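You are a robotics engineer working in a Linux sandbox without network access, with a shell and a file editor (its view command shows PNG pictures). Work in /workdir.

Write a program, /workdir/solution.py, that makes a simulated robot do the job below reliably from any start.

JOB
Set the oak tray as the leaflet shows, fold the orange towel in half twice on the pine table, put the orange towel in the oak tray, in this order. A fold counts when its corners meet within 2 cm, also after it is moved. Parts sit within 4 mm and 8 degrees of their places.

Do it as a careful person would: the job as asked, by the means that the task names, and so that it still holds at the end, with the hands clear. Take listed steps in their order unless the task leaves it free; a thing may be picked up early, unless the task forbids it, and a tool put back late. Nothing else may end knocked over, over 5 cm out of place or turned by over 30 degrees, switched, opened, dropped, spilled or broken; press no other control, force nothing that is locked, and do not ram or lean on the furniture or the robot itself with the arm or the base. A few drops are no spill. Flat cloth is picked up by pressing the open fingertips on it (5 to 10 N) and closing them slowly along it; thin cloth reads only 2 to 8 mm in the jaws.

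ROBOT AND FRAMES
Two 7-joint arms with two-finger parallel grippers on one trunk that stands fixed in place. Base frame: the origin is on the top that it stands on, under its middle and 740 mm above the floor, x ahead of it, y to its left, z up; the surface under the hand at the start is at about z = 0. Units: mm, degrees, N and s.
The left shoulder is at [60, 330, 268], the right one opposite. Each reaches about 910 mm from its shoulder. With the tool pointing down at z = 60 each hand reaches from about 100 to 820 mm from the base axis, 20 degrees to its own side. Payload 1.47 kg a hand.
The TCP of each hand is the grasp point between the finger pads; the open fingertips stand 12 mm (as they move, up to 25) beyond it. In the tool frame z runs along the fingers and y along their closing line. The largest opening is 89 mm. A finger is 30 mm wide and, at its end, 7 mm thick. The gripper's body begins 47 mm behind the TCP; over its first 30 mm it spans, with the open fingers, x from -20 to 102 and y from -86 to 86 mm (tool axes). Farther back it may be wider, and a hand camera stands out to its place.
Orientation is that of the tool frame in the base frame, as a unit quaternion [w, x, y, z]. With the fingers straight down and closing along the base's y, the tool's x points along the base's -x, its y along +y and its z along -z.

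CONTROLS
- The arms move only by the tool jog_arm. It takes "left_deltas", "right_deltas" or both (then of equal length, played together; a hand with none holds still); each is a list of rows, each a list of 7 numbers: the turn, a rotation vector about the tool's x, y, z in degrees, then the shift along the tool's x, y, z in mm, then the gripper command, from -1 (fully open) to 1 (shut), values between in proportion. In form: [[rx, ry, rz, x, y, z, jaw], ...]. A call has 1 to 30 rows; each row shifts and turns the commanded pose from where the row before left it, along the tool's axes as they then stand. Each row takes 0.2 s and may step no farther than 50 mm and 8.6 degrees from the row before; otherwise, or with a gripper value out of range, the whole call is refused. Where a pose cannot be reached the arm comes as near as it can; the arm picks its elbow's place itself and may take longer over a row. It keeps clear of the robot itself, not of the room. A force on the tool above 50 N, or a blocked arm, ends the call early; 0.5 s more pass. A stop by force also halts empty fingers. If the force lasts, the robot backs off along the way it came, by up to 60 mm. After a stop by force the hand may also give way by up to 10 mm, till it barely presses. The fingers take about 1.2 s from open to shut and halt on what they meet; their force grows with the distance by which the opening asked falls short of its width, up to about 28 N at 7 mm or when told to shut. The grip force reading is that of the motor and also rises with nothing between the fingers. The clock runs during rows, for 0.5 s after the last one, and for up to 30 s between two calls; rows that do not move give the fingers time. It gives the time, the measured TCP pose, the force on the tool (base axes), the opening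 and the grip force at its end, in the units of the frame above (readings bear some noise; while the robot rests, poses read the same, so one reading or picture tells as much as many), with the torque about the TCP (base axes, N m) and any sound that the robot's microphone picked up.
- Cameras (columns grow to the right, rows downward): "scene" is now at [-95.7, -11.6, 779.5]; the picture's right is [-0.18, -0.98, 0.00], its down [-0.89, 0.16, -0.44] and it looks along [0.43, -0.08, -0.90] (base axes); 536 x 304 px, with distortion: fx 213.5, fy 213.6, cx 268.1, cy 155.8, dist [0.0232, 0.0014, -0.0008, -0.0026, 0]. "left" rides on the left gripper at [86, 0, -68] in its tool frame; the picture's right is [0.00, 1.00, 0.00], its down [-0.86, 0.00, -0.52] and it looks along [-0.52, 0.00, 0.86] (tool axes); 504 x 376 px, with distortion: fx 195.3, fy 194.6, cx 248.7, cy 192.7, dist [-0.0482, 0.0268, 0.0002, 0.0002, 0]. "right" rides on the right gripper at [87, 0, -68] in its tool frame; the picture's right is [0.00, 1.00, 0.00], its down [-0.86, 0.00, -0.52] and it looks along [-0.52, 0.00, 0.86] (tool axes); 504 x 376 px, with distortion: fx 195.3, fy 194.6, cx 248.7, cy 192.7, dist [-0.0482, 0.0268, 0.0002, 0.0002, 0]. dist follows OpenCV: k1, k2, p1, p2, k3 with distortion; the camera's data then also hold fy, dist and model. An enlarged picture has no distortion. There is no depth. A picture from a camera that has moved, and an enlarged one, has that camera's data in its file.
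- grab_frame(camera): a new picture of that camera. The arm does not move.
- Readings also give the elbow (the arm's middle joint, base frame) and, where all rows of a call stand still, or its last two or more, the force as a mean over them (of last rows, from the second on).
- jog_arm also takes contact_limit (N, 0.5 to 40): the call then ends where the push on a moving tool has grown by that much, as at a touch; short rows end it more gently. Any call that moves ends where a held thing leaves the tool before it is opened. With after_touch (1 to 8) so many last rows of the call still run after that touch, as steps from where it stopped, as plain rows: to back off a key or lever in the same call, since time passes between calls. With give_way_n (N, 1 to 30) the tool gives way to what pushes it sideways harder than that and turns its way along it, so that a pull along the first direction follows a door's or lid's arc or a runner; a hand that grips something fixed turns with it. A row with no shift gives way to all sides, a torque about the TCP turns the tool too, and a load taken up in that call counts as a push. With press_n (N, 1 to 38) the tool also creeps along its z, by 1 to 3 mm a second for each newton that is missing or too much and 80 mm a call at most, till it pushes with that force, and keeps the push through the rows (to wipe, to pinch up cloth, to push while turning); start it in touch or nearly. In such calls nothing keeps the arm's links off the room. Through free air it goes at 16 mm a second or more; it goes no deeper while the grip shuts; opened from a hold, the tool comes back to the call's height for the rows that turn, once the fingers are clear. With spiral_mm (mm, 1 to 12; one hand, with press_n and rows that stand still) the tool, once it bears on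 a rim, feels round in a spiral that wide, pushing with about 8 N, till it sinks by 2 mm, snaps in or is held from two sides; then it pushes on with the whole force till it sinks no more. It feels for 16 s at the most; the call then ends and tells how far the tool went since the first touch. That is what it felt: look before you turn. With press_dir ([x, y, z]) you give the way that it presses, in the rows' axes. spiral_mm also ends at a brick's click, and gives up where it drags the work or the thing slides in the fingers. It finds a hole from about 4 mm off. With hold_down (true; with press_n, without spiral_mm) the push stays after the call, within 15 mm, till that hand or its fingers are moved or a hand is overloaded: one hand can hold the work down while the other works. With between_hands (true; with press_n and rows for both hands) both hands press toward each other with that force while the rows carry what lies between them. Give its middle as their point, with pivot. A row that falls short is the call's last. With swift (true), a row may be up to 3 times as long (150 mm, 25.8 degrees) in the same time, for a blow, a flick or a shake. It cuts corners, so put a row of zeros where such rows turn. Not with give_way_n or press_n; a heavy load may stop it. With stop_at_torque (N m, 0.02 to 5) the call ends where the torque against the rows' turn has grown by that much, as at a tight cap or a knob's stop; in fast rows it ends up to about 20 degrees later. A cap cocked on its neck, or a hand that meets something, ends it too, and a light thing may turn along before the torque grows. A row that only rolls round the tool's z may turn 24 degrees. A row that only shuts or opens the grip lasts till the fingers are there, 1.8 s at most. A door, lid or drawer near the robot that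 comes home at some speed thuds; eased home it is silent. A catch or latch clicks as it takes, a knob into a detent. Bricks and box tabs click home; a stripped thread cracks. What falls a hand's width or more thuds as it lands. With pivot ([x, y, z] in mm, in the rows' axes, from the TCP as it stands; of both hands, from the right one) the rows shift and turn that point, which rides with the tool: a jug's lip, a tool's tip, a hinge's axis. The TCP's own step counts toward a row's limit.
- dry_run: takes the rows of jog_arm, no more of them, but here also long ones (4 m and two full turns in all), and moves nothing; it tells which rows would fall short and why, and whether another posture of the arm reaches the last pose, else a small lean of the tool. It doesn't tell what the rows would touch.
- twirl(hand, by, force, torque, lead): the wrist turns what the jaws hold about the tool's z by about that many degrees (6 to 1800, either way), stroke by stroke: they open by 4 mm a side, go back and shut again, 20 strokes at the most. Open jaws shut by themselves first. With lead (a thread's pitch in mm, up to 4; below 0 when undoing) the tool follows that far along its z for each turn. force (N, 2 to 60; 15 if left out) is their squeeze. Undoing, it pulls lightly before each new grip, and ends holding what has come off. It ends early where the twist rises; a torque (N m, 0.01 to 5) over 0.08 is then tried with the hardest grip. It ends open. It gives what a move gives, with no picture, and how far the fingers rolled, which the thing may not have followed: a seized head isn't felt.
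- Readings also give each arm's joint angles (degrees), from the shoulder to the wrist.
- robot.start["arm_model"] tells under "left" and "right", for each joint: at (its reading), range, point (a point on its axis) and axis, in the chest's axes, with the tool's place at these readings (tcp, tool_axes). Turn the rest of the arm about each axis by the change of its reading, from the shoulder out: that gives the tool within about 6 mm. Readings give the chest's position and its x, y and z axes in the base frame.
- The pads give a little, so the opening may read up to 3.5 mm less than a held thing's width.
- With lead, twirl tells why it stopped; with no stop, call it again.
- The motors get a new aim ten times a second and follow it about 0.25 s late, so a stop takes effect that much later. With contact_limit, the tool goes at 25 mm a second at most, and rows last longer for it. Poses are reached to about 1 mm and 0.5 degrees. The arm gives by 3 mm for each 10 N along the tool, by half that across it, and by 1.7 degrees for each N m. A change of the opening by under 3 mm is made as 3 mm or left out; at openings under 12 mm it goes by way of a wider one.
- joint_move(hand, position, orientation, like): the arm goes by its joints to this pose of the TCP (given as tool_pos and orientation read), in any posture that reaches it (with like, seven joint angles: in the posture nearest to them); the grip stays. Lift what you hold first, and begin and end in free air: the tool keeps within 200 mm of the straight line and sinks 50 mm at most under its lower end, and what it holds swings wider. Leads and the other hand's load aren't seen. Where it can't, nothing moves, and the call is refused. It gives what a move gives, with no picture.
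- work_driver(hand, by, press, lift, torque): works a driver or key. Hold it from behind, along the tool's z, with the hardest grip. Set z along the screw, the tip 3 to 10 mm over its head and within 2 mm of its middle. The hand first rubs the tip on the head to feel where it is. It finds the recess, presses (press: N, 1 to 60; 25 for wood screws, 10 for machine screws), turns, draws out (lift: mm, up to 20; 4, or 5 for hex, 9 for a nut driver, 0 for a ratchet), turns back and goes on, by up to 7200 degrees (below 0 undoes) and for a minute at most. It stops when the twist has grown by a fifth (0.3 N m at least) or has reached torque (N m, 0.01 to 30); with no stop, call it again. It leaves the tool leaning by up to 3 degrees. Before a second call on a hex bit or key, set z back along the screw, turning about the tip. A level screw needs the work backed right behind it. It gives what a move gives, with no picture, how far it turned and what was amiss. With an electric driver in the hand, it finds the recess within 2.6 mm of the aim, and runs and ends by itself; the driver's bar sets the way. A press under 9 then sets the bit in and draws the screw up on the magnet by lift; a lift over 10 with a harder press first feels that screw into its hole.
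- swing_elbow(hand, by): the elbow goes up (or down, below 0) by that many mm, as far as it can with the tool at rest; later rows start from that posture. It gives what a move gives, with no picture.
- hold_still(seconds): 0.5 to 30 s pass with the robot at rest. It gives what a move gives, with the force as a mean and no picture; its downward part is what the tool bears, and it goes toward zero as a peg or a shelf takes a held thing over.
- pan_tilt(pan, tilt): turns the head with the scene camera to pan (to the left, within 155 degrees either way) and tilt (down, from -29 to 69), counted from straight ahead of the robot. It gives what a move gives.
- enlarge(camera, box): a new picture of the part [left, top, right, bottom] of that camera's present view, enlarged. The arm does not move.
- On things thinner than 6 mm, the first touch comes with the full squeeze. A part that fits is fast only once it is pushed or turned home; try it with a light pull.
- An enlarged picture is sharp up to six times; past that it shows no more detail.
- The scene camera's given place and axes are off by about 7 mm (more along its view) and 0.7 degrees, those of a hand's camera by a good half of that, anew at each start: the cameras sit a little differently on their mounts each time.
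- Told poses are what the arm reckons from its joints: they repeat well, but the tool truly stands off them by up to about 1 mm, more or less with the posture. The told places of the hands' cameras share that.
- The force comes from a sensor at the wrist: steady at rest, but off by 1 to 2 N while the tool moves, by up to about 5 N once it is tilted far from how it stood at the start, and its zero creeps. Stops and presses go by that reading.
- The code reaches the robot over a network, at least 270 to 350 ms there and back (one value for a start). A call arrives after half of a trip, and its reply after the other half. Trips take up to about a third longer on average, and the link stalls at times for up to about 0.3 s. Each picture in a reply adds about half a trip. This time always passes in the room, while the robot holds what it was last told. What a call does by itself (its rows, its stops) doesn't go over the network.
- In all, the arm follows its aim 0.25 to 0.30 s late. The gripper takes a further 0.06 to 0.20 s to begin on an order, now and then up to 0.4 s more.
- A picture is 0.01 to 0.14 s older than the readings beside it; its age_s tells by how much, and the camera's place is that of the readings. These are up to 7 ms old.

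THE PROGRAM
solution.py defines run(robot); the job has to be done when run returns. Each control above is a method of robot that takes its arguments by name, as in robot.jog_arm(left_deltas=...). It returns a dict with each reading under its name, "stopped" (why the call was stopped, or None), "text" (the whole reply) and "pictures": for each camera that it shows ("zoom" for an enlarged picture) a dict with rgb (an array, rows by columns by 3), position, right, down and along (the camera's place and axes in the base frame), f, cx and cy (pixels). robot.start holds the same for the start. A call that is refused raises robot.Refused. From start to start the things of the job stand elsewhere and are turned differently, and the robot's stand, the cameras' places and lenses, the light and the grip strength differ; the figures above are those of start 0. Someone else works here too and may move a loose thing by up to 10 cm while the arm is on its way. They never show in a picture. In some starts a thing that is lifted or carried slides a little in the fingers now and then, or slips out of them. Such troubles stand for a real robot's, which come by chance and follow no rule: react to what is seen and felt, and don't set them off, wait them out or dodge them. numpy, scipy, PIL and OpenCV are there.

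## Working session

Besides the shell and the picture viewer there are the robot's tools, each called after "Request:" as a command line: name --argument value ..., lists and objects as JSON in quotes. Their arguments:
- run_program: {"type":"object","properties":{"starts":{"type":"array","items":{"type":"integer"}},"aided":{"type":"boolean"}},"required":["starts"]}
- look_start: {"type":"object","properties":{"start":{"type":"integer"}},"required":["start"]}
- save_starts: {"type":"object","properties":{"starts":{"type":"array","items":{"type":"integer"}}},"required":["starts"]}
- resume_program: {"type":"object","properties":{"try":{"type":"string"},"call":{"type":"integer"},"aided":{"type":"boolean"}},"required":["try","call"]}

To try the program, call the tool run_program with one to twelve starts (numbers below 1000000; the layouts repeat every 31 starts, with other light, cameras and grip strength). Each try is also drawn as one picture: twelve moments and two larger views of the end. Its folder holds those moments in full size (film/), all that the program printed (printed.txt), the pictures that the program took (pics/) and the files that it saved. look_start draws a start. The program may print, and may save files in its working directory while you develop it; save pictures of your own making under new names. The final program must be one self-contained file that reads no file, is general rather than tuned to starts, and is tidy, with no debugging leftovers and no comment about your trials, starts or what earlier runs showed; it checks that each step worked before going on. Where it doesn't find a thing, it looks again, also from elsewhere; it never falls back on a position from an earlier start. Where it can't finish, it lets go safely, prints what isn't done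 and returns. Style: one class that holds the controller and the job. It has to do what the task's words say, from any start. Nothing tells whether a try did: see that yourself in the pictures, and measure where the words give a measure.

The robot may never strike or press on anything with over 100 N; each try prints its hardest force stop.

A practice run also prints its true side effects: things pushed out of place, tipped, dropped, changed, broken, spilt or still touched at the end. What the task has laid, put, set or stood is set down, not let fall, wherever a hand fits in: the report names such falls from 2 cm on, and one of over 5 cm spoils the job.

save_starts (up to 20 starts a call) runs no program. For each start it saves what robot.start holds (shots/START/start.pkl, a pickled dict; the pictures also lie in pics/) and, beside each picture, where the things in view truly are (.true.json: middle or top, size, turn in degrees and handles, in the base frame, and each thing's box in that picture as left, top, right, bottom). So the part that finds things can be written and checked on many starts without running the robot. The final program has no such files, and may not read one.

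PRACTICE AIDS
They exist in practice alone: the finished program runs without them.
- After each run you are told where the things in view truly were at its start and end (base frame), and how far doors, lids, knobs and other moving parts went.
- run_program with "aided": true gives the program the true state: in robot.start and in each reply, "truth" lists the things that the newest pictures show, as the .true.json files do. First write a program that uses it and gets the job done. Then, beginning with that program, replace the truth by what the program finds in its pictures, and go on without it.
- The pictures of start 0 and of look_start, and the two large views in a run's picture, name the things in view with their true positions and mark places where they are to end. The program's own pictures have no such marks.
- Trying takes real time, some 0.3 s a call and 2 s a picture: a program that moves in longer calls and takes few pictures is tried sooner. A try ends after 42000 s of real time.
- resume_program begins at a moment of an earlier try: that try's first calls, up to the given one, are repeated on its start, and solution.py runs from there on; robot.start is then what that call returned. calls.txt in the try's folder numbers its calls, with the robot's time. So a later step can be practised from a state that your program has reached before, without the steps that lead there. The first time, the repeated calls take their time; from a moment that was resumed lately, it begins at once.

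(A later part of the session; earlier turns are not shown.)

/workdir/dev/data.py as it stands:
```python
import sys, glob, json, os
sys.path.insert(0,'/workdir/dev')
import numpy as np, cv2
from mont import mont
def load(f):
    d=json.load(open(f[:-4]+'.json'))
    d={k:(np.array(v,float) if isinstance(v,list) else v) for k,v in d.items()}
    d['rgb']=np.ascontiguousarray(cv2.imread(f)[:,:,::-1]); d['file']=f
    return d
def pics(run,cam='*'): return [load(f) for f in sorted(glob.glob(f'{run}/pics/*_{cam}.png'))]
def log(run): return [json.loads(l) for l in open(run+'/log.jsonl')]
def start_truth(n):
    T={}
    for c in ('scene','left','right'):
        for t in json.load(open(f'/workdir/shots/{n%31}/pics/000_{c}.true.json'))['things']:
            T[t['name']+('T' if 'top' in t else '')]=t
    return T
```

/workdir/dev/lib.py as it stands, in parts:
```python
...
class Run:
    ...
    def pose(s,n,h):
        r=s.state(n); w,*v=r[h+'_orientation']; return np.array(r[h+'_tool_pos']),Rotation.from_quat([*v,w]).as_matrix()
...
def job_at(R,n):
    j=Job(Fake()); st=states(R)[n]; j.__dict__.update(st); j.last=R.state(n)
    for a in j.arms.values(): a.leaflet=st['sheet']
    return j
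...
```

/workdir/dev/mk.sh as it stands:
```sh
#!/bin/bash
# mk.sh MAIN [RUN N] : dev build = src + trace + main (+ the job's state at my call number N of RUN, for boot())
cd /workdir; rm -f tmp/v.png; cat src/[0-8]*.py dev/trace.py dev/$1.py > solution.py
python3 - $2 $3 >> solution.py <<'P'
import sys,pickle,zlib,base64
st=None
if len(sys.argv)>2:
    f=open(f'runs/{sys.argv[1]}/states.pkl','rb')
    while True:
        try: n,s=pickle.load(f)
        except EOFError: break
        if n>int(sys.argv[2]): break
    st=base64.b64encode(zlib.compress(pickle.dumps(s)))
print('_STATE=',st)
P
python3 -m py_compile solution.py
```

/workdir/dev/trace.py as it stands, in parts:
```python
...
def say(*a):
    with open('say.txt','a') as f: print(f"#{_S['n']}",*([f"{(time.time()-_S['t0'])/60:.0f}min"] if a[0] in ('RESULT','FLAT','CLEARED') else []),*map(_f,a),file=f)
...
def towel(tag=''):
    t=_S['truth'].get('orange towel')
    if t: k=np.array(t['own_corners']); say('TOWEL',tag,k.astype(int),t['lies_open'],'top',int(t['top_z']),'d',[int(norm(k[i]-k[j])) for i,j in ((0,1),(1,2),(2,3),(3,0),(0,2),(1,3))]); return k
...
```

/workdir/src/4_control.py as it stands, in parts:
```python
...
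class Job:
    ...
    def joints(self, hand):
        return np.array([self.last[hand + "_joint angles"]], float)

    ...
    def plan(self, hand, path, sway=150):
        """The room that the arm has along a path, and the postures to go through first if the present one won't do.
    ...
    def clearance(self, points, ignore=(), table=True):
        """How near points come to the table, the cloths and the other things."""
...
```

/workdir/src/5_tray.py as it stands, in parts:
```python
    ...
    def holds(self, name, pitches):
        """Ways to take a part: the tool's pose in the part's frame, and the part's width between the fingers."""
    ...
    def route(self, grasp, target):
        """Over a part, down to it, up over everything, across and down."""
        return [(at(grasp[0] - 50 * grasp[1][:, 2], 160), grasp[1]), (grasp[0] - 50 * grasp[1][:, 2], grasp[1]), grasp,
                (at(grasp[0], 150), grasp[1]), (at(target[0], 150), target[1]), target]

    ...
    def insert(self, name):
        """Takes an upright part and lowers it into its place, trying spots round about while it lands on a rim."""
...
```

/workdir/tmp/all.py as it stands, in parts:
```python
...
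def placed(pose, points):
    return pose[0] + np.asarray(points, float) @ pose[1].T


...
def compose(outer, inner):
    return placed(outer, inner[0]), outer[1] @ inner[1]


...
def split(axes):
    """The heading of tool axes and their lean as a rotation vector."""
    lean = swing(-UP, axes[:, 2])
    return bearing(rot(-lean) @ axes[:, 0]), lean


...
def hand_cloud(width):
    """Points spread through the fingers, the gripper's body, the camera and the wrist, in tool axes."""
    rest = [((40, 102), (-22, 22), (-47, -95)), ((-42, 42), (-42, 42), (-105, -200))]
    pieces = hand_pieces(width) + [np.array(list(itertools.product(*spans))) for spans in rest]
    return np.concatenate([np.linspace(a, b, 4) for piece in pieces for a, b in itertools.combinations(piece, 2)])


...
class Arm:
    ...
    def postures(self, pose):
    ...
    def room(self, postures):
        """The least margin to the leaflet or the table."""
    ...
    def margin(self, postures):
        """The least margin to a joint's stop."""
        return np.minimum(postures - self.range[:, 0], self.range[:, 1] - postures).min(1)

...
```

```bash
cd /workdir; ls runs | tail -8; grep -h "leaflet\|SETB\|TIGHT\|TEXT\|CRASH\|RESULT\|REFUS" runs/087_*/say.txt | cut -c1-200
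```

```text
081_start98
082_start105
083_start105
084_start105
085_start105
087_start120
087_start123
087_start43
#5 search leaflet .37 ([177,26.1,.00] y4 t0) err [5.9,5.1] .59 0
#29 search leaflet .52 ([170,21.2,.00] y3 t0) err [-.80,.20] -.39 0
#29 TIGHT right 4.8 ([677,-255,150] y-71 t180)
#39 2min RESULT [58,-33,-65,114,-29.3,82,-89] [146,-60,-106,79,-57,82,-41]
#5 search leaflet .32 ([172,124,.00] y-2 t0) err [2.8,71] .14 0
#5 TIGHT left 5.3 ([450,300,300] y-135 t180)
#30 search leaflet .42 ([170,52,.00] y-2 t0) err [1.1,-.90] -.03 0
#36 2min RESULT [18.0,-13.4,-37,116,-8.4,75,-106] [48,9.6,-20.6,120,3.7,52,-62]
#5 search leaflet .44 ([171,2.3,.00] y0 t0) err [3.2,.30] .06 0
#30 search leaflet .49 ([166,2.4,.00] y-0 t0) err [-1.6,.40] -.31 0
#36 2min RESULT [71,-51,-65,112,-45,94,-76] [27.6,12.3,5.7,115,-1.6,52,-56]
```

```bash
cd /workdir; dev/mk.sh m_f; cat > dev/r.sh <<'P'
#!/bin/bash
# r.sh RUN : compact results of a full batch
cd /workdir; for d in runs/$1_start*; do echo "== ${d#*_}: $(grep "CLEARED\|RESULT\|SETBACK\|CRASH\|DEV STOP\|REFUS\|left the tool\|leant" $d/say.txt | sed 's/SETBACK the /!/; s/RESULT //; s/\.0\b//g; s/towel.s next corner does not lie on top/flap/; s/TEXT jog_arm.*left the tool.*/SLIP/' | cut -c1-${2:-100} | tr '\n' ';')"; done
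P
chmod +x dev/r.sh
```

```text
(no output)
```

Request:
run_program --starts '[317,322,323,335,337,340,310,311,312,313,314,318]' --aided true

```text
start 317: the program ran to its end; ended at 569 s after 261 calls; force stops 0; side effects: none; picture: runs/088_start317/film.png
truly, at the start (base frame, mm): oak tray middle [557.0, -189.0, 12.0], turned 88.0 degrees; teal miniature middle [424.0, 105.0, 14.0], turned -90.0 degrees; pink miniature middle [349.0, 209.0, 14.0], turned -180.0 degrees; yellow miniature middle [413.0, 9.0, 36.0], turned -60.0 degrees; stoneware crock middle [347.0, -5.0, 31.0], turned -175.0 degrees; wide cork middle [323.0, -113.0, 19.0], turned -175.0 degrees; china dish middle [345.0, -237.0, 20.0], turned 90.0 degrees; olive soap tablet middle [345.0, -164.0, 19.0], turned 90.0 degrees; orange towel middle [577.0, 176.0, 22.0], its own corners [[585.0, 240.0, 3.0], [461.0, 153.0, 9.0], [644.0, 117.0, 3.0], [594.0, 254.0, 46.0]], 29% lying open; pine table top [340.0, -10.0, 0.0], turned -90.0 degrees; oak tray top [556.0, -227.0, 6.0], turned 88.0 degrees; oak tray leaflet middle [184.0, -50.0, 133.0], turned 89.0 degrees; toiletries board middle [345.0, -50.0, 4.0], turned 90.0 degrees
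truly, at the end (base frame, mm): oak tray middle [557.0, -189.0, 12.0], turned 88.0 degrees; teal miniature middle [424.0, 105.0, 14.0], turned -90.0 degrees; pink miniature middle [441.0, 201.0, 36.0], turned 64.0 degrees; yellow miniature middle [454.0, -96.0, 42.0], turned -62.0 degrees; stoneware crock middle [347.0, -5.0, 31.0], turned -175.0 degrees; wide cork middle [323.0, -113.0, 19.0], turned -175.0 degrees; china dish middle [345.0, -237.0, 20.0], turned 90.0 degrees; olive soap tablet middle [345.0, -164.0, 19.0], turned 90.0 degrees; orange towel middle [577.0, 176.0, 22.0], its own corners [[585.0, 240.0, 3.0], [461.0, 153.0, 9.0], [644.0, 117.0, 3.0], [594.0, 254.0, 46.0]], 29% lying open; pine table top [340.0, -10.0, 0.0], turned -90.0 degrees; oak tray top [556.0, -227.0, 6.0], turned 88.0 degrees; toiletries board middle [345.0, -50.0, 4.0], turned 90.0 degrees; oak tray leaflet middle [184.0, -50.0, 133.0], turned 89.0 degrees; yellow t-shirt middle [606.0, -442.0, 31.0], its own corners (two of the hem, then the upper outer ends) [[574.0, -453.0, 9.0], [600.0, -460.0, 1.0], [664.0, -528.0, 1.0], [579.0, -342.0, 2.0]], the middle of its top edge [649.0, -425.0, 2.0], 22% lying open
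Setback: there is no room to take the pink
Setback: there is no room to take the pink
Setback: there is no room to take the pink
Setback: there is no room to take the pink
Setback: there is no room to take the pink
Setback: there is no room to take the pink
Setback: there is no room to take the pink
Setback: there is no room to take the pink

start 322: the program ran to its end; ended at 606 s after 290 calls; force stops 0; side effects: none; picture: runs/088_start322/film.png
truly, at the start (base frame, mm): oak tray middle [573.0, -149.0, 12.0], turned 89.0 degrees; teal miniature middle [437.0, 41.0, 14.0], turned 88.0 degrees; pink miniature middle [372.0, 213.0, 14.0], turned -1.0 degrees; yellow miniature middle [345.0, 35.0, 44.0], turned 90.0 degrees; stoneware crock middle [345.0, -30.0, 31.0], turned 90.0 degrees; wide cork middle [418.0, 107.0, 11.0], turned -75.0 degrees; china dish middle [311.0, -276.0, 19.0], turned -45.0 degrees; olive soap tablet middle [312.0, -110.0, 19.0], turned -143.0 degrees; orange towel middle [633.0, 265.0, 23.0], its own corners [[617.0, 337.0, 3.0], [528.0, 230.0, 15.0], [718.0, 216.0, 3.0], [637.0, 337.0, 79.0]], 29% lying open; pine table top [340.0, -10.0, 0.0], turned -90.0 degrees; oak tray top [572.0, -187.0, 6.0], turned 89.0 degrees; toiletries board middle [345.0, -50.0, 4.0], turned 90.0 degrees; oak tray leaflet middle [168.0, 2.0, 133.0], turned 90.0 degrees; yellow t-shirt middle [606.0, -442.0, 31.0], its own corners (two of the hem, then the upper outer ends) [[574.0, -453.0, 9.0], [600.0, -460.0, 1.0], [664.0, -528.0, 1.0], [579.0, -342.0, 2.0]], the middle of its top edge [649.0, -425.0, 2.0], 22% lying open
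truly, at the end (base frame, mm): oak tray middle [573.0, -149.0, 12.0], turned 89.0 degrees; teal miniature middle [437.0, 41.0, 14.0], turned 88.0 degrees; pink miniature middle [441.0, 181.0, 36.0], turned -36.0 degrees; yellow miniature middle [467.0, -56.0, 42.0], turned 89.0 degrees; stoneware crock middle [345.0, -30.0, 31.0], turned 90.0 degrees; wide cork middle [418.0, 107.0, 11.0], turned -75.0 degrees; china dish middle [311.0, -276.0, 19.0], turned -45.0 degrees; olive soap tablet middle [312.0, -110.0, 19.0], turned -143.0 degrees; orange towel middle [633.0, 265.0, 23.0], its own corners [[617.0, 337.0, 3.0], [528.0, 230.0, 15.0], [718.0, 216.0, 3.0], [637.0, 337.0, 79.0]], 29% lying open; pine table top [340.0, -10.0, 0.0], turned -90.0 degrees; oak tray top [572.0, -187.0, 6.0], turned 89.0 degrees; toiletries board middle [345.0, -50.0, 4.0], turned 90.0 degrees; oak tray leaflet middle [168.0, 2.0, 133.0], turned 90.0 degrees; yellow t-shirt middle [606.0, -442.0, 31.0], its own corners (two of the hem, then the upper outer ends) [[574.0, -453.0, 9.0], [600.0, -460.0, 1.0], [664.0, -528.0, 1.0], [579.0, -342.0, 2.0]], the middle of its top edge [649.0, -425.0, 2.0], 22% lying open
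Setback: there is no room to take the pink
Setback: there is no room to take the pink
Setback: there is no room to take the pink
Setback: there is no room to take the pink
Setback: there is no room to take the pink
Setback: there is no room to take the pink
Setback: there is no room to take the pink
Setback: there is no room to take the pink

start 323: the program ran to its end; ended at 1282 s after 604 calls; force stops 0; side effects: none; picture: runs/088_start323/film.png
truly, at the start (base frame, mm): oak tray middle [568.0, -218.0, 12.0], turned 94.0 degrees; teal miniature middle [373.0, -93.0, 44.0], turned -162.0 degrees; pink miniature middle [423.0, 91.0, 14.0], turned -90.0 degrees; yellow miniature middle [345.0, -15.0, 44.0], turned 90.0 degrees; stoneware crock middle [420.0, -7.0, 23.0], turned 110.0 degrees; wide cork middle [345.0, -150.0, 19.0], turned 90.0 degrees; china dish middle [309.0, -315.0, 20.0], turned -123.0 degrees; olive soap tablet middle [345.0, -214.0, 19.0], turned 90.0 degrees; orange towel middle [573.0, 225.0, 22.0], its own corners [[546.0, 294.0, 3.0], [479.0, 165.0, 15.0], [667.0, 199.0, 3.0], [535.0, 279.0, 53.0]], 29% lying open; pine table top [340.0, -60.0, 0.0], turned -90.0 degrees; oak tray top [571.0, -256.0, 6.0], turned 94.0 degrees; toiletries board middle [345.0, -100.0, 4.0], turned 90.0 degrees; oak tray leaflet middle [174.0, 40.0, 133.0], turned 89.0 degrees
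truly, at the end (base frame, mm): oak tray middle [569.0, -218.0, 12.0], turned 94.0 degrees; teal miniature middle [532.0, -130.0, 42.0], turned -158.0 degrees; pink miniature middle [495.0, -133.0, 42.0], turned -5.0 degrees; yellow miniature middle [456.0, -136.0, 42.0], turned 94.0 degrees; stoneware crock middle [583.0, -127.0, 29.0], turned 115.0 degrees; wide cork middle [583.0, -126.0, 55.0], turned 94.0 degrees; china dish middle [653.0, -122.0, 18.0], turned -86.0 degrees; olive soap tablet middle [654.0, -122.0, 31.0], turned 95.0 degrees; orange towel middle [571.0, -254.0, 18.0], its own corners [[481.0, -319.0, 14.0], [470.0, -326.0, 20.0], [486.0, -322.0, 29.0], [484.0, -318.0, 9.0]], 27% lying open; pine table top [340.0, -60.0, 0.0], turned -90.0 degrees; oak tray top [571.0, -256.0, 6.0], turned 94.0 degrees; yellow t-shirt middle [606.0, -491.0, 31.0], its own corners (two of the hem, then the upper outer ends) [[574.0, -503.0, 9.0], [600.0, -510.0, 1.0], [664.0, -578.0, 1.0], [579.0, -392.0, 2.0]], the middle of its top edge [650.0, -475.0, 2.0], 22% lying open
Setback: the towel's next corner does not lie on top
Setback: the hands do not hold opposite corners
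Setback: the towel's next corner does not lie on top

start 335: the program ran to its end; ended at 929 s after 446 calls; force stops 0; side effects: none; picture: runs/088_start335/film.png
truly, at the start (base frame, mm): oak tray middle [573.0, -186.0, 12.0], turned 91.0 degrees; teal miniature middle [384.0, 85.0, 44.0], turned 127.0 degrees; pink miniature middle [368.0, 211.0, 14.0], turned 1.0 degrees; yellow miniature middle [345.0, 35.0, 44.0], turned 90.0 degrees; stoneware crock middle [361.0, -25.0, 31.0], turned 158.0 degrees; wide cork middle [359.0, -112.0, 19.0], turned -95.0 degrees; china dish middle [345.0, -237.0, 20.0], turned 90.0 degrees; olive soap tablet middle [345.0, -164.0, 19.0], turned 90.0 degrees; orange towel middle [579.0, 283.0, 20.0], its own corners [[547.0, 348.0, 3.0], [473.0, 231.0, 15.0], [666.0, 247.0, 3.0], [636.0, 334.0, 8.0]], 31% lying open; pine table top [340.0, -10.0, 0.0], turned -90.0 degrees; oak tray top [574.0, -224.0, 6.0], turned 91.0 degrees; yellow t-shirt middle [606.0, -441.0, 31.0], its own corners (two of the hem, then the upper outer ends) [[574.0, -453.0, 9.0], [600.0, -460.0, 1.0], [664.0, -528.0, 1.0], [579.0, -342.0, 2.0]], the middle of its top edge [650.0, -425.0, 2.0], 22% lying open; oak tray leaflet middle [168.0, 41.0, 133.0], turned 91.0 degrees; toiletries board middle [345.0, -50.0, 4.0], turned 90.0 degrees
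truly, at the end (base frame, mm): oak tray middle [573.0, -186.0, 12.0], turned 91.0 degrees; teal miniature middle [543.0, -96.0, 42.0], turned 128.0 degrees; pink miniature middle [503.0, -98.0, 42.0], turned -139.0 degrees; yellow miniature middle [465.0, -97.0, 42.0], turned 91.0 degrees; stoneware crock middle [592.0, -94.0, 29.0], turned 159.0 degrees; wide cork middle [592.0, -94.0, 55.0], turned -124.0 degrees; china dish middle [664.0, -92.0, 18.0], turned 92.0 degrees; olive soap tablet middle [665.0, -92.0, 31.0], turned 92.0 degrees; orange towel middle [572.0, -222.0, 18.0], its own corners [[476.0, -280.0, 14.0], [473.0, -294.0, 18.0], [486.0, -290.0, 25.0], [481.0, -282.0, 9.0]], 27% lying open; pine table top [340.0, -10.0, 0.0], turned -90.0 degrees; oak tray top [574.0, -224.0, 6.0], turned 91.0 degrees; yellow t-shirt middle [606.0, -441.0, 31.0], its own corners (two of the hem, then the upper outer ends) [[574.0, -453.0, 9.0], [600.0, -460.0, 1.0], [664.0, -528.0, 1.0], [579.0, -342.0, 2.0]], the middle of its top edge [650.0, -425.0, 2.0], 22% lying open
Setback: stopped in row 5 (right hand): the held thing left the tool; the commanded pose is now the measured one

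start 337: the program ran to its end; ended at 825 s after 398 calls; force stops 0; side effects: none; picture: runs/088_start337/film.png
truly, at the start (base frame, mm): oak tray middle [592.0, -159.0, 12.0], turned -94.0 degrees; teal miniature middle [422.0, 67.0, 36.0], turned 83.0 degrees; pink miniature middle [345.0, 147.0, 44.0], turned 90.0 degrees; yellow miniature middle [414.0, -60.0, 36.0], turned 91.0 degrees; stoneware crock middle [345.0, -30.0, 31.0], turned 90.0 degrees; wide cork middle [345.0, -100.0, 19.0], turned 90.0 degrees; china dish middle [345.0, -237.0, 20.0], turned 90.0 degrees; olive soap tablet middle [324.0, -153.0, 19.0], turned 91.0 degrees; orange towel middle [573.0, 268.0, 22.0], its own corners [[600.0, 342.0, 3.0], [466.0, 281.0, 12.0], [632.0, 194.0, 3.0], [581.0, 331.0, 55.0]], 27% lying open; pine table top [340.0, -10.0, 0.0], turned -90.0 degrees; oak tray top [594.0, -121.0, 6.0], turned -94.0 degrees; yellow t-shirt middle [606.0, -441.0, 31.0], its own corners (two of the hem, then the upper outer ends) [[574.0, -453.0, 9.0], [600.0, -460.0, 1.0], [664.0, -528.0, 1.0], [579.0, -342.0, 2.0]], the middle of its top edge [650.0, -425.0, 2.0], 22% lying open; oak tray leaflet middle [171.0, 21.0, 133.0], turned 93.0 degrees; toiletries board middle [345.0, -50.0, 4.0], turned 90.0 degrees
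truly, at the end (base frame, mm): oak tray middle [590.0, -158.0, 12.0], turned -93.0 degrees; teal miniature middle [614.0, -249.0, 42.0], turned -160.0 degrees; pink miniature middle [653.0, -252.0, 42.0], turned -34.0 degrees; yellow miniature middle [693.0, -254.0, 42.0], turned 89.0 degrees; stoneware crock middle [566.0, -247.0, 29.0], turned 87.0 degrees; wide cork middle [567.0, -247.0, 55.0], turned 56.0 degrees; china dish middle [494.0, -243.0, 18.0], turned 87.0 degrees; olive soap tablet middle [494.0, -242.0, 31.0], turned 87.0 degrees; orange towel middle [592.0, -116.0, 18.0], its own corners [[492.0, -166.0, 14.0], [482.0, -167.0, 19.0], [496.0, -171.0, 28.0], [495.0, -167.0, 9.0]], 27% lying open; pine table top [340.0, -10.0, 0.0], turned -90.0 degrees; oak tray top [592.0, -120.0, 6.0], turned -93.0 degrees; yellow t-shirt middle [606.0, -441.0, 31.0], its own corners (two of the hem, then the upper outer ends) [[574.0, -453.0, 9.0], [600.0, -460.0, 1.0], [664.0, -528.0, 1.0], [579.0, -342.0, 2.0]], the middle of its top edge [650.0, -425.0, 2.0], 22% lying open

start 340: the program ran to its end; ended at 869 s after 418 calls; force stops 0; side effects: none; picture: runs/088_start340/film.png
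truly, at the start (base frame, mm): oak tray middle [576.0, -195.0, 12.0], turned 89.0 degrees; teal miniature middle [432.0, 42.0, 14.0], turned -92.0 degrees; pink miniature middle [379.0, 117.0, 44.0], turned 69.0 degrees; yellow miniature middle [330.0, -163.0, 44.0], turned -138.0 degrees; stoneware crock middle [329.0, -53.0, 31.0], turned -134.0 degrees; wide cork middle [386.0, -148.0, 19.0], turned 93.0 degrees; china dish middle [345.0, -287.0, 20.0], turned 90.0 degrees; olive soap tablet middle [345.0, -214.0, 19.0], turned 90.0 degrees; orange towel middle [592.0, 258.0, 19.0], its own corners [[573.0, 326.0, 3.0], [477.0, 225.0, 15.0], [677.0, 197.0, 3.0], [650.0, 312.0, 9.0]], 33% lying open; pine table top [340.0, -60.0, 0.0], turned -90.0 degrees; oak tray top [575.0, -233.0, 6.0], turned 89.0 degrees; yellow t-shirt middle [606.0, -491.0, 31.0], its own corners (two of the hem, then the upper outer ends) [[574.0, -503.0, 9.0], [600.0, -510.0, 1.0], [664.0, -578.0, 1.0], [579.0, -392.0, 2.0]], the middle of its top edge [650.0, -475.0, 2.0], 22% lying open; oak tray leaflet middle [169.0, 53.0, 133.0], turned 88.0 degrees; toiletries board middle [345.0, -100.0, 4.0], turned 90.0 degrees
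truly, at the end (base frame, mm): oak tray middle [576.0, -195.0, 12.0], turned 89.0 degrees; teal miniature middle [550.0, -103.0, 42.0], turned 117.0 degrees; pink miniature middle [511.0, -103.0, 42.0], turned 68.0 degrees; yellow miniature middle [472.0, -102.0, 42.0], turned -140.0 degrees; stoneware crock middle [598.0, -106.0, 29.0], turned -135.0 degrees; wide cork middle [599.0, -106.0, 55.0], turned 92.0 degrees; china dish middle [671.0, -107.0, 18.0], turned 89.0 degrees; olive soap tablet middle [672.0, -107.0, 31.0], turned 88.0 degrees; orange towel middle [571.0, -232.0, 18.0], its own corners [[473.0, -290.0, 14.0], [470.0, -299.0, 19.0], [482.0, -293.0, 29.0], [476.0, -291.0, 9.0]], 27% lying open; pine table top [340.0, -60.0, 0.0], turned -90.0 degrees; oak tray top [575.0, -233.0, 6.0], turned 89.0 degrees; yellow t-shirt middle [606.0, -491.0, 31.0], its own corners (two of the hem, then the upper outer ends) [[574.0, -503.0, 9.0], [600.0, -510.0, 1.0], [664.0, -578.0, 1.0], [579.0, -392.0, 2.0]], the middle of its top edge [650.0, -475.0, 2.0], 22% lying open

start 310: the program ran to its end; ended at 1033 s after 493 calls; force stops 0; side effects: none; picture: runs/088_start310/film.png
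truly, at the start (base frame, mm): oak tray middle [565.0, -260.0, 12.0], turned 83.0 degrees; teal miniature middle [370.0, -17.0, 44.0], turned 36.0 degrees; pink miniature middle [378.0, 64.0, 44.0], turned -166.0 degrees; yellow miniature middle [431.0, -71.0, 14.0], turned -89.0 degrees; stoneware crock middle [345.0, -130.0, 31.0], turned 90.0 degrees; wide cork middle [345.0, -200.0, 19.0], turned 90.0 degrees; china dish middle [345.0, -337.0, 20.0], turned 90.0 degrees; olive soap tablet middle [324.0, -261.0, 19.0], turned 90.0 degrees; orange towel middle [506.0, 153.0, 21.0], its own corners [[477.0, 216.0, 2.0], [418.0, 74.0, 13.0], [604.0, 133.0, 3.0], [480.0, 223.0, 53.0]], 30% lying open; pine table top [340.0, -110.0, 0.0], turned -90.0 degrees; oak tray top [561.0, -298.0, 6.0], turned 83.0 degrees; toiletries board middle [345.0, -150.0, 4.0], turned 90.0 degrees; oak tray leaflet middle [171.0, -23.0, 133.0], turned 92.0 degrees
truly, at the end (base frame, mm): oak tray middle [565.0, -260.0, 12.0], turned 83.0 degrees; teal miniature middle [548.0, -166.0, 42.0], turned 29.0 degrees; pink miniature middle [508.0, -162.0, 42.0], turned -179.0 degrees; yellow miniature middle [470.0, -158.0, 42.0], turned 25.0 degrees; stoneware crock middle [596.0, -172.0, 29.0], turned 83.0 degrees; wide cork middle [597.0, -172.0, 54.0], turned 53.0 degrees; china dish middle [668.0, -182.0, 18.0], turned 83.0 degrees; olive soap tablet middle [668.0, -181.0, 31.0], turned 83.0 degrees; orange towel middle [563.0, -295.0, 18.0], its own corners [[461.0, -335.0, 26.0], [460.0, -333.0, 9.0], [457.0, -330.0, 15.0], [449.0, -340.0, 18.0]], 28% lying open; pine table top [340.0, -110.0, 0.0], turned -90.0 degrees; oak tray top [561.0, -298.0, 6.0], turned 83.0 degrees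; yellow t-shirt middle [606.0, -542.0, 31.0], its own corners (two of the hem, then the upper outer ends) [[574.0, -553.0, 9.0], [600.0, -560.0, 1.0], [664.0, -628.0, 1.0], [579.0, -442.0, 2.0]], the middle of its top edge [649.0, -525.0, 2.0], 22% lying open; toiletries board middle [345.0, -150.0, 4.0], turned 90.0 degrees
Setback: stopped in row 5 (right hand): the held thing left the tool; the commanded pose is now the measured one
Setback: the jaws did not get the towel

start 311: the program ran to its end; ended at 760 s after 380 calls; force stops 0; side effects: none; picture: runs/088_start311/film.png
truly, at the start (base frame, mm): oak tray middle [560.0, -213.0, 12.0], turned -173.0 degrees; teal miniature middle [345.0, 41.0, 44.0], turned 90.0 degrees; pink miniature middle [345.0, 97.0, 44.0], turned 90.0 degrees; yellow miniature middle [384.0, -15.0, 44.0], turned 67.0 degrees; stoneware crock middle [412.0, 70.0, 27.0], turned 48.0 degrees; wide cork middle [351.0, -110.0, 19.0], turned 14.0 degrees; china dish middle [325.0, -304.0, 20.0], turned 166.0 degrees; olive soap tablet middle [316.0, -204.0, 19.0], turned -159.0 degrees; orange towel middle [513.0, 199.0, 23.0], its own corners [[543.0, 273.0, 4.0], [405.0, 215.0, 11.0], [570.0, 122.0, 3.0], [539.0, 265.0, 58.0]], 26% lying open; pine table top [340.0, -60.0, 0.0], turned -90.0 degrees; oak tray top [597.0, -209.0, 6.0], turned -173.0 degrees; oak tray leaflet middle [175.0, -18.0, 133.0], turned 89.0 degrees; toiletries board middle [345.0, -100.0, 4.0], turned 90.0 degrees
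truly, at the end (base frame, mm): oak tray middle [560.0, -213.0, 12.0], turned -173.0 degrees; teal miniature middle [474.0, -251.0, 42.0], turned 157.0 degrees; pink miniature middle [478.0, -290.0, 42.0], turned 127.0 degrees; yellow miniature middle [484.0, -329.0, 42.0], turned 73.0 degrees; stoneware crock middle [469.0, -203.0, 29.0], turned 55.0 degrees; wide cork middle [469.0, -203.0, 55.0], turned 51.0 degrees; china dish middle [459.0, -131.0, 18.0], turned -173.0 degrees; olive soap tablet middle [458.0, -130.0, 31.0], turned -173.0 degrees; orange towel middle [597.0, -207.0, 17.0], its own corners [[669.0, -298.0, 14.0], [665.0, -304.0, 19.0], [662.0, -291.0, 29.0], [668.0, -295.0, 9.0]], 27% lying open; pine table top [340.0, -60.0, 0.0], turned -90.0 degrees; oak tray top [597.0, -208.0, 6.0], turned -173.0 degrees; yellow t-shirt middle [606.0, -491.0, 31.0], its own corners (two of the hem, then the upper outer ends) [[574.0, -503.0, 9.0], [600.0, -510.0, 1.0], [664.0, -578.0, 1.0], [579.0, -392.0, 2.0]], the middle of its top edge [650.0, -475.0, 2.0], 22% lying open

start 312: the program ran to its end; ended at 824 s after 408 calls; force stops 0; side effects: none; picture: runs/088_start312/film.png
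truly, at the start (base frame, mm): oak tray middle [577.0, -214.0, 12.0], turned 90.0 degrees; teal miniature middle [405.0, -7.0, 36.0], turned -28.0 degrees; pink miniature middle [334.0, 48.0, 44.0], turned -136.0 degrees; yellow miniature middle [345.0, -65.0, 44.0], turned 90.0 degrees; stoneware crock middle [345.0, -130.0, 31.0], turned 90.0 degrees; wide cork middle [345.0, -200.0, 19.0], turned 90.0 degrees; china dish middle [312.0, -352.0, 20.0], turned -139.0 degrees; olive soap tablet middle [329.0, -261.0, 19.0], turned 117.0 degrees; orange towel middle [642.0, 143.0, 20.0], its own corners [[635.0, 215.0, 3.0], [526.0, 124.0, 15.0], [714.0, 82.0, 3.0], [720.0, 192.0, 3.0]], 31% lying open; pine table top [340.0, -110.0, 0.0], turned -90.0 degrees; oak tray top [577.0, -252.0, 6.0], turned 90.0 degrees; toiletries board middle [345.0, -150.0, 4.0], turned 90.0 degrees; oak tray leaflet middle [172.0, -58.0, 133.0], turned 91.0 degrees; yellow t-shirt middle [606.0, -542.0, 31.0], its own corners (two of the hem, then the upper outer ends) [[574.0, -553.0, 9.0], [600.0, -560.0, 1.0], [664.0, -628.0, 1.0], [579.0, -442.0, 2.0]], the middle of its top edge [649.0, -525.0, 2.0], 22% lying open
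truly, at the end (base frame, mm): oak tray middle [577.0, -213.0, 12.0], turned 90.0 degrees; teal miniature middle [547.0, -122.0, 42.0], turned -29.0 degrees; pink miniature middle [509.0, -123.0, 42.0], turned -136.0 degrees; yellow miniature middle [470.0, -122.0, 42.0], turned 90.0 degrees; stoneware crock middle [596.0, -124.0, 29.0], turned 90.0 degrees; wide cork middle [597.0, -124.0, 55.0], turned 60.0 degrees; china dish middle [670.0, -123.0, 18.0], turned -90.0 degrees; olive soap tablet middle [669.0, -122.0, 31.0], turned 90.0 degrees; orange towel middle [571.0, -251.0, 17.0], its own corners [[471.0, -306.0, 14.0], [471.0, -318.0, 16.0], [483.0, -315.0, 28.0], [476.0, -307.0, 9.0]], 27% lying open; pine table top [340.0, -110.0, 0.0], turned -90.0 degrees; oak tray top [577.0, -251.0, 6.0], turned 90.0 degrees; yellow t-shirt middle [606.0, -542.0, 31.0], its own corners (two of the hem, then the upper outer ends) [[574.0, -553.0, 9.0], [600.0, -560.0, 1.0], [664.0, -628.0, 1.0], [579.0, -442.0, 2.0]], the middle of its top edge [649.0, -525.0, 2.0], 22% lying open; toiletries board middle [345.0, -150.0, 4.0], turned 90.0 degrees

start 313: the program ran to its end; ended at 2835 s after 1331 calls; force stops 0; side effects: wt towel is still touched; picture: runs/088_start313/film.png
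truly, at the start (base frame, mm): oak tray middle [600.0, -250.0, 12.0], turned 178.0 degrees; teal miniature middle [421.0, -13.0, 14.0], turned 93.0 degrees; pink miniature middle [358.0, 105.0, 14.0], turned 180.0 degrees; yellow miniature middle [406.0, -213.0, 36.0], turned -175.0 degrees; stoneware crock middle [409.0, -133.0, 23.0], turned -157.0 degrees; wide cork middle [332.0, -201.0, 19.0], turned 90.0 degrees; china dish middle [297.0, -367.0, 20.0], turned 155.0 degrees; olive soap tablet middle [314.0, -276.0, 19.0], turned 174.0 degrees; orange towel middle [543.0, 156.0, 21.0], its own corners [[518.0, 218.0, 3.0], [449.0, 92.0, 15.0], [634.0, 127.0, 3.0], [510.0, 214.0, 58.0]], 30% lying open; pine table top [340.0, -110.0, 0.0], turned -90.0 degrees; oak tray top [638.0, -251.0, 6.0], turned 178.0 degrees; toiletries board middle [332.0, -151.0, 4.0], turned 90.0 degrees; oak tray leaflet middle [172.0, -55.0, 133.0], turned 90.0 degrees
truly, at the end (base frame, mm): oak tray middle [600.0, -250.0, 12.0], turned 178.0 degrees; teal miniature middle [509.0, -276.0, 42.0], turned 150.0 degrees; pink miniature middle [509.0, -314.0, 42.0], turned -167.0 degrees; yellow miniature middle [506.0, -354.0, 42.0], turned -177.0 degrees; stoneware crock middle [511.0, -226.0, 29.0], turned -128.0 degrees; wide cork middle [512.0, -226.0, 55.0], turned 118.0 degrees; china dish middle [513.0, -155.0, 18.0], turned 178.0 degrees; olive soap tablet middle [514.0, -154.0, 31.0], turned 178.0 degrees; orange towel middle [538.0, 15.0, 410.0], its own corners [[486.0, 37.0, 247.0], [568.0, 27.0, 535.0], [583.0, 62.0, 428.0], [564.0, 26.0, 193.0]], 12% lying open; pine table top [340.0, -110.0, 0.0], turned -90.0 degrees; oak tray top [638.0, -251.0, 6.0], turned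 178.0 degrees; toiletries board middle [332.0, -151.0, 4.0], turned 90.0 degrees; oak tray leaflet middle [172.0, -55.0, 133.0], turned 90.0 degrees
Setback: the jaws did not get the towel
Setback: the fold has not held
Setback: the hands do not hold opposite corners
Setback: the towel's next corner does not lie on top
Setback: the corners of the first fold do not meet
Setback: the hands do not hold opposite corners
Setback: the jaws did not get the towel
Setback: the towel's next corner does not lie on top
Setback: the towel's next corner does not lie on top
Setback: the corners of the first fold do not meet
Setback: the hands do not hold opposite corners
Setback: the jaws did not get the towel
Setback: the jaws did not get the towel
Setback: the towel's next corner does not lie on top
Setback: a pose is out of reach
Setback: a pose is out of reach
Setback: the left arm has no room for that
Setback: the hands do not hold opposite corners
Setback: the towel's next corner does not lie on top
Setback: the hands do not hold opposite corners

start 314: the program ran to its end; ended at 935 s after 437 calls; force stops 0; side effects: none; picture: runs/088_start314/film.png
truly, at the start (base frame, mm): oak tray middle [577.0, -181.0, 12.0], turned 89.0 degrees; teal miniature middle [387.0, 99.0, 44.0], turned -121.0 degrees; pink miniature middle [345.0, 147.0, 44.0], turned 90.0 degrees; yellow miniature middle [329.0, 65.0, 44.0], turned 85.0 degrees; stoneware crock middle [371.0, -28.0, 31.0], turned -157.0 degrees; wide cork middle [353.0, -102.0, 19.0], turned 3.0 degrees; china dish middle [324.0, -261.0, 20.0], turned 79.0 degrees; olive soap tablet middle [345.0, -164.0, 19.0], turned 90.0 degrees; orange towel middle [598.0, 281.0, 20.0], its own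 corners [[573.0, 349.0, 3.0], [493.0, 234.0, 15.0], [687.0, 241.0, 3.0], [671.0, 328.0, 9.0]], 30% lying open; pine table top [340.0, -10.0, 0.0], turned -90.0 degrees; oak tray top [576.0, -219.0, 6.0], turned 89.0 degrees; yellow t-shirt middle [606.0, -441.0, 31.0], its own corners (two of the hem, then the upper outer ends) [[574.0, -453.0, 9.0], [600.0, -460.0, 1.0], [664.0, -528.0, 1.0], [579.0, -342.0, 2.0]], the middle of its top edge [650.0, -425.0, 2.0], 22% lying open; oak tray leaflet middle [165.0, 21.0, 133.0], turned 91.0 degrees; toiletries board middle [345.0, -50.0, 4.0], turned 90.0 degrees
truly, at the end (base frame, mm): oak tray middle [577.0, -180.0, 12.0], turned 89.0 degrees; teal miniature middle [550.0, -89.0, 42.0], turned -122.0 degrees; pink miniature middle [512.0, -89.0, 42.0], turned 118.0 degrees; yellow miniature middle [474.0, -88.0, 42.0], turned 84.0 degrees; stoneware crock middle [600.0, -90.0, 29.0], turned -158.0 degrees; wide cork middle [600.0, -89.0, 55.0], turned -28.0 degrees; china dish middle [672.0, -92.0, 18.0], turned 89.0 degrees; olive soap tablet middle [673.0, -90.0, 31.0], turned 89.0 degrees; orange towel middle [578.0, -216.0, 18.0], its own corners [[467.0, -270.0, 13.0], [486.0, -277.0, 14.0], [485.0, -273.0, 9.0], [484.0, -275.0, 25.0]], 26% lying open; pine table top [340.0, -10.0, 0.0], turned -90.0 degrees; oak tray top [576.0, -218.0, 6.0], turned 89.0 degrees; yellow t-shirt middle [606.0, -441.0, 31.0], its own corners (two of the hem, then the upper outer ends) [[574.0, -453.0, 9.0], [600.0, -460.0, 1.0], [664.0, -528.0, 1.0], [579.0, -342.0, 2.0]], the middle of its top edge [650.0, -425.0, 2.0], 22% lying open
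Setback: the towel's next corner does not lie on top

start 318: the program ran to its end; ended at 1234 s after 557 calls; force stops 0; side effects: none; picture: runs/088_start318/film.png
truly, at the start (base frame, mm): oak tray middle [574.0, -160.0, 12.0], turned 80.0 degrees; teal miniature middle [432.0, 53.0, 14.0], turned 89.0 degrees; pink miniature middle [335.0, 142.0, 44.0], turned -65.0 degrees; yellow miniature middle [385.0, 123.0, 44.0], turned -84.0 degrees; stoneware crock middle [354.0, -26.0, 31.0], turned -95.0 degrees; wide cork middle [345.0, -100.0, 19.0], turned 90.0 degrees; china dish middle [329.0, -266.0, 20.0], turned 87.0 degrees; olive soap tablet middle [379.0, -166.0, 19.0], turned 8.0 degrees; orange towel middle [581.0, 261.0, 18.0], its own corners [[583.0, 326.0, 2.0], [461.0, 247.0, 11.0], [644.0, 180.0, 3.0], [614.0, 335.0, 15.0]], 32% lying open; pine table top [340.0, -10.0, 0.0], turned -90.0 degrees; oak tray top [568.0, -197.0, 6.0], turned 80.0 degrees; toiletries board middle [345.0, -50.0, 4.0], turned 90.0 degrees; oak tray leaflet middle [173.0, 7.0, 133.0], turned 92.0 degrees
truly, at the end (base frame, mm): oak tray middle [574.0, -160.0, 12.0], turned 80.0 degrees; teal miniature middle [561.0, -66.0, 42.0], turned 107.0 degrees; pink miniature middle [523.0, -60.0, 42.0], turned -75.0 degrees; yellow miniature middle [485.0, -52.0, 42.0], turned -93.0 degrees; stoneware crock middle [610.0, -74.0, 29.0], turned -106.0 degrees; wide cork middle [611.0, -74.0, 55.0], turned 80.0 degrees; china dish middle [680.0, -87.0, 18.0], turned 80.0 degrees; olive soap tablet middle [680.0, -87.0, 31.0], turned 80.0 degrees; orange towel middle [572.0, -195.0, 19.0], its own corners [[470.0, -231.0, 9.0], [474.0,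 -242.0, 28.0], [455.0, -234.0, 24.0], [470.0, -237.0, 17.0]], 26% lying open; pine table top [340.0, -10.0, 0.0], turned -90.0 degrees; oak tray top [568.0, -197.0, 6.0], turned 80.0 degrees; yellow t-shirt middle [606.0, -441.0, 31.0], its own corners (two of the hem, then the upper outer ends) [[574.0, -453.0, 9.0], [600.0, -460.0, 1.0], [664.0, -528.0, 1.0], [579.0, -342.0, 2.0]], the middle of its top edge [650.0, -425.0, 2.0], 22% lying open
Setback: the hands do not hold the ends of a long edge
Setback: the towel's next corner does not lie on top
```

```bash
cd /workdir; dev/r.sh $(ls runs | tail -1 | cut -c1-3)
```

```text
== start310: #113 SLIP;#113 SETBACK stopped in row 5 (right hand): the held thing left the tool; the commanded pose is now ;#305 13min CLEARED 740 -46;#351 !jaws did not get the towel;#443 29min fold1 [2,1] [4,-1] over [18,20,22,26] [1,2,1,-.00];#467 30min fold2 16 [[2,0],[-2,7],[9,-5]] 3D 18.5 [-1.4,-10.8];#475 31min gripped 16 [[1,-3],[8,-2],[14,-9]] 3D 23.8 8.4;#485 33min end 13 [[-3,3],[1,-2],[-11,-7]] 3D 17.1 [200,138] 261;#491 33min CLEARED 740 -48;#493 33min undone [];
== start311: #256 12min CLEARED 739 4.7;#331 20min fold1 [3,.00] [6,1] over [16,19,19,25] [-.00,-.00,-2,-1];#355 22min fold2 17 [[2,0],[-5,10],[-1,-7]] 3D 27.4 [-3,-7.7];#363 22min gripped 9 [[9,-2],[4,2],[4,-7]] 3D 17.9 9.5;#372 23min end 13 [[1,-3],[-6,4],[-3,-9]] 3D 21.3 [197,136] 255;#378 23min CLEARED 739 5;#380 24min undone [];
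== start312: #257 12min CLEARED 741 -15;#358 24min fold1 [2,-5] [7,-2] over [19,21,21,28] [3,-2,.00,-2];#382 25min fold2 14 [[2,-5],[7,6],[6,-8]] 3D 22.9 [-1,2];#390 26min gripped 16 [[2,-5],[14,-1],[14,-9]] 3D 23.8 9.6;#400 27min end 15 [[-5,1],[7,-8],[-5,-11]] 3D 21.8 [202,135] 258;#406 27min CLEARED 741 -15.4;#408 28min undone [];
== start313: #310 14min CLEARED 740 -44;#355 !jaws did not get the towel;#432 26min fold1 [1,1] [2,.00] over [14,15,24,26] [-1,.00,-2,-2];#456 28min fold2 16 [[3,1],[9,10],[16,-2]] 3D 21.7 [7.4,-3.5];#464 28min gripped 24 [[7,-3],[18,1],[23,-7]] 3D 28.9 9.4;#473 30min end 15 [[-2,-3],[6,6],[13,-6]] 3D 19 [193,143] 262;#473 !fold has not held;#477 30min end 15 [[-2,-3],[6,6],[13,-6]] 3D 19 [192,143] 258;#545 !hands do not hold opposite corners;#589 !flap;#670 !corners of the first fold do not meet;#702 !hands do not hold opposite corners;#776 !jaws did not get the towel;#820 !flap;#874 !flap;#953 !corners of the first fold do not meet;#989 !hands do not hold opposite corners;#1007 !jaws did not get the towel;#1023 !jaws did not get the towel;#1084 !flap;#1097 SETBACK a pose is out of reach;#1099 SETBACK a pose is out of reach;#1115 SETBACK a pose is out of reach;#1116 SETBACK a pose is out of reach;#1117 SETBACK a pose is out of reach;#1118 SETBACK a pose is out of reach;#1120 SETBACK a pose is out of reach;#1129 !left arm has no room for that;#1131 SETBACK a pose is out of reach;#1163 !hands do not hold opposite corners;#1275 !flap;#1301 !hands do not hold opposite corners;#1331 DEV STOP;
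== start314: #271 13min CLEARED 741 19.9;#314 !flap;#388 26min fold1 [6,1] [1,2] over [15,21,26,27] [4,5,3,5];#412 27min fold2 20 [[6,1],[4,0],[-1,-18]] 3D 22.2 [-16.9,-11.4];#420 28min gripped 19 [[8,-2],[7,-6],[-9,-12]] 3D 20.6 9;#429 29min end 20 [[1,-4],[-1,-2],[-18,3]] 3D 21.4 [205,136] 254;#435 30min CLEARED 741 18;#437 30min undone [];
== start317: #104 SETBACK there is no room to take the pink;#120 SETBACK there is no room to take the pink;#144 SETBACK there is no room to take the pink;#161 SETBACK there is no room to take the pink;#183 SETBACK there is no room to take the pink;#199 SETBACK there is no room to take the pink;#222 SETBACK there is no room to take the pink;#239 SETBACK there is no room to take the pink;#261 SETBACK there is no room to take the pink;#261 DEV STOP;
== start318: #288 14min CLEARED 740 57;#348 !hands do not hold the ends of a long edge;#417 !flap;#508 36min fold1 [5,2] [-1,.00] over [18,23,25,24] [2,4,2,2];#532 38min fold2 20 [[7,2],[8,6],[6,-14]] 3D 28.8 [-.03,-13.8];#540 39min gripped 18 [[9,-5],[15,-3],[10,-16]] 3D 29 8.8;#549 40min end 20 [[0,-6],[4,-11],[-15,-3]] 3D 22.3 [209,136] 263;#555 40min CLEARED 740 57;#557 40min undone [];
== start322: #106 SETBACK there is no room to take the pink;#122 SETBACK there is no room to take the pink;#152 SETBACK there is no room to take the pink;#169 SETBACK there is no room to take the pink;#198 SETBACK there is no room to take the pink;#215 SETBACK there is no room to take the pink;#244 SETBACK there is no room to take the pink;#261 SETBACK there is no room to take the pink;#290 SETBACK there is no room to take the pink;#290 DEV STOP;
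== start323: #286 13min CLEARED 740 -12;#340 !flap;#425 !hands do not hold opposite corners;#476 !flap;#554 41min fold1 [2,-1] [3,1] over [14,16,21,24] [5,4,2,3];#578 42min fold2 17 [[2,-1],[3,5],[7,-12]] 3D 24.7 [2.2,-6.8];#586 43min gripped 17 [[6,-4],[9,-2],[11,-13]] 3D 27.8 9.1;#596 44min end 16 [[-3,-1],[2,-4],[-14,-8]] 3D 20.5 [204,138] 264;#602 44min CLEARED 740 -12;#604 45min undone [];
== start335: #144 SLIP;#144 SETBACK stopped in row 5 (right hand): the held thing left the tool; the commanded pose is now ;#307 14min CLEARED 740 13.9;#396 24min fold1 [1,-2] [2,-1] over [18,19,25,27] [3,1,.00,-1];#420 25min fold2 15 [[1,-2],[3,6],[6,-9]] 3D 20.1 [-1.5,-4.8];#428 26min gripped 17 [[2,-4],[13,1],[15,-9]] 3D 24.4 9.1;#438 27min end 14 [[-5,2],[5,-8],[-8,-12]] 3D 18.6 [201,139] 262;#444 27min CLEARED 740 13.6;#446 27min undone [];
== start337: #266 12min CLEARED 741 47;#346 22min fold1 [2,-1] [5,-1] over [20,22,21,26] [2,1,1,-.00];#371 23min fold2 15 [[2,-1],[1,6],[0,-9]] 3D 25.7 [-.39,-5.1];#381 24min gripped 14 [[4,-3],[10,-3],[7,-13]] 3D 23.3 8.8;#390 25min end 14 [[-3,1],[1,-4],[-13,0]] 3D 19.4 [202,136] 259;#396 25min CLEARED 741 47;#398 26min undone [];
== start340: #287 14min CLEARED 739 3.6;#368 22min fold1 [2,-3] [5,-1] over [17,19,21,26] [2,-1,.00,-1];#392 24min fold2 13 [[1,-3],[0,5],[6,-7]] 3D 24.5 [.86,-4.2];#400 24min gripped 14 [[2,-3],[8,1],[12,-8]] 3D 21.5 9.7;#410 26min end 13 [[-3,1],[6,-2],[-6,-8]] 3D 21 [198,135] 257;#416 26min CLEARED 739 3.5;#418 26min undone [];
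```

```bash
cd /workdir; cat > tmp/a6.py <<'P'
import sys; sys.path.insert(0,'dev')
from lib import *
for d,n in (('088_start322',106),('088_start317',104)):
    R=Run(d); j=job_at(R,n); name='pink'; print(j.where[name][0],j.joints('right'),j.pose('right')[0])
    for hold,width in list(j.holds(name,[0]))[::2]:
        g=compose(j.where[name],hold); gap=min(j.clearance(placed(g,hand_cloud(w)),[name]) for w in (width,width+16))
        rt=j.route(g,g); P=j.arms['right'].postures(g)
        print(int(split(g[1])[0]),round(gap),round(j.plan('right',rt[:3])[0]),len(P),np.minimum(j.arms['right'].room(P),j.arms['right'].margin(P)).max().round() if len(P) else '',end=' | ')
    print()
P
python3 tmp/a6.py; awk '{n=substr($1,2)+0} n>=70 && n<=106' runs/088_start322/say.txt | cut -c1-200
```

```text
[440.9 180.6  36.8] [[ 42.7  16.3 -16.  110.6   5.4  53.8  84.4]] [526.9 -82.9 148.9]
-160 33 -7 0  | -130 38 -7 0  | -100 38 -8 0  | -70 31 -7 0  | -40 31 -7 0  | -10 32 -7 0  | 19 29 -7 0  | 49 29 -7 0  | 79 37 -8 0  | 109 31 -8 0  | 139 31 -9 0  | 169 32 -7 0  | 
[441.2 199.9  36.2] [[ 71.3  15.2 -49.5 117.7  14.6  52.9  75.7]] [ 512.3 -123.1  150.2]
-44 14 -11 0  | -14 23 -11 0  | 15 7 -11 0  | 45 5 -12 0  | 75 4 -11 0  | 105 4 -11 0  | 135 14 -11 0  | 165 23 -11 0  | -164 7 -11 0  | -134 5 -11 0  | -104 4 -11 0  | -74 4 -11 0  | 
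#70 search tray .55 ([572,-150,.39] y89 t0) err [-.70,-1.4] -.01 0
#70 tray ([573,-151,.00] y89 t0) err [.00,-1.9] .19 0
#78 search pink .76 ([372,213,14.9] y100 t90) err [-.30,-.10,.90]  90
#78 seated pink False ([269,138,-27.1] y11 t90)
#78 choose pink left ([372,225,32] y89 t155) 28.9 ([428,168,48] y45 t115)
#81 refine pink .76 [.24,-.04,.00] .07 err [-.10,-.10,.90]  90
#83 refine pink .71 [.18,.34,.00] .10 err [-.10,.20,.90]  90
#85 grip [l,28.4,28.7]
#88 touch l [428.2, 168.4, 47.9] [.60,.20,.50]
#96 search pink .62 ([441,181,37] y45 t0) err [-.10,-.40,.80]  0
#96 seated pink False ([238,69,-5.2] y-44 t0)
#106 search tray .54 ([572,-150,.53] y89 t0) err [-1.0,-1.4] -.02 0
#106 tray ([573,-151,.00] y89 t0) err [-.20,-1.9] .21 0
#106 seated pink False ([238,69,-5.2] y-44 t0)
#106 SETBACK there is no room to take the pink
```

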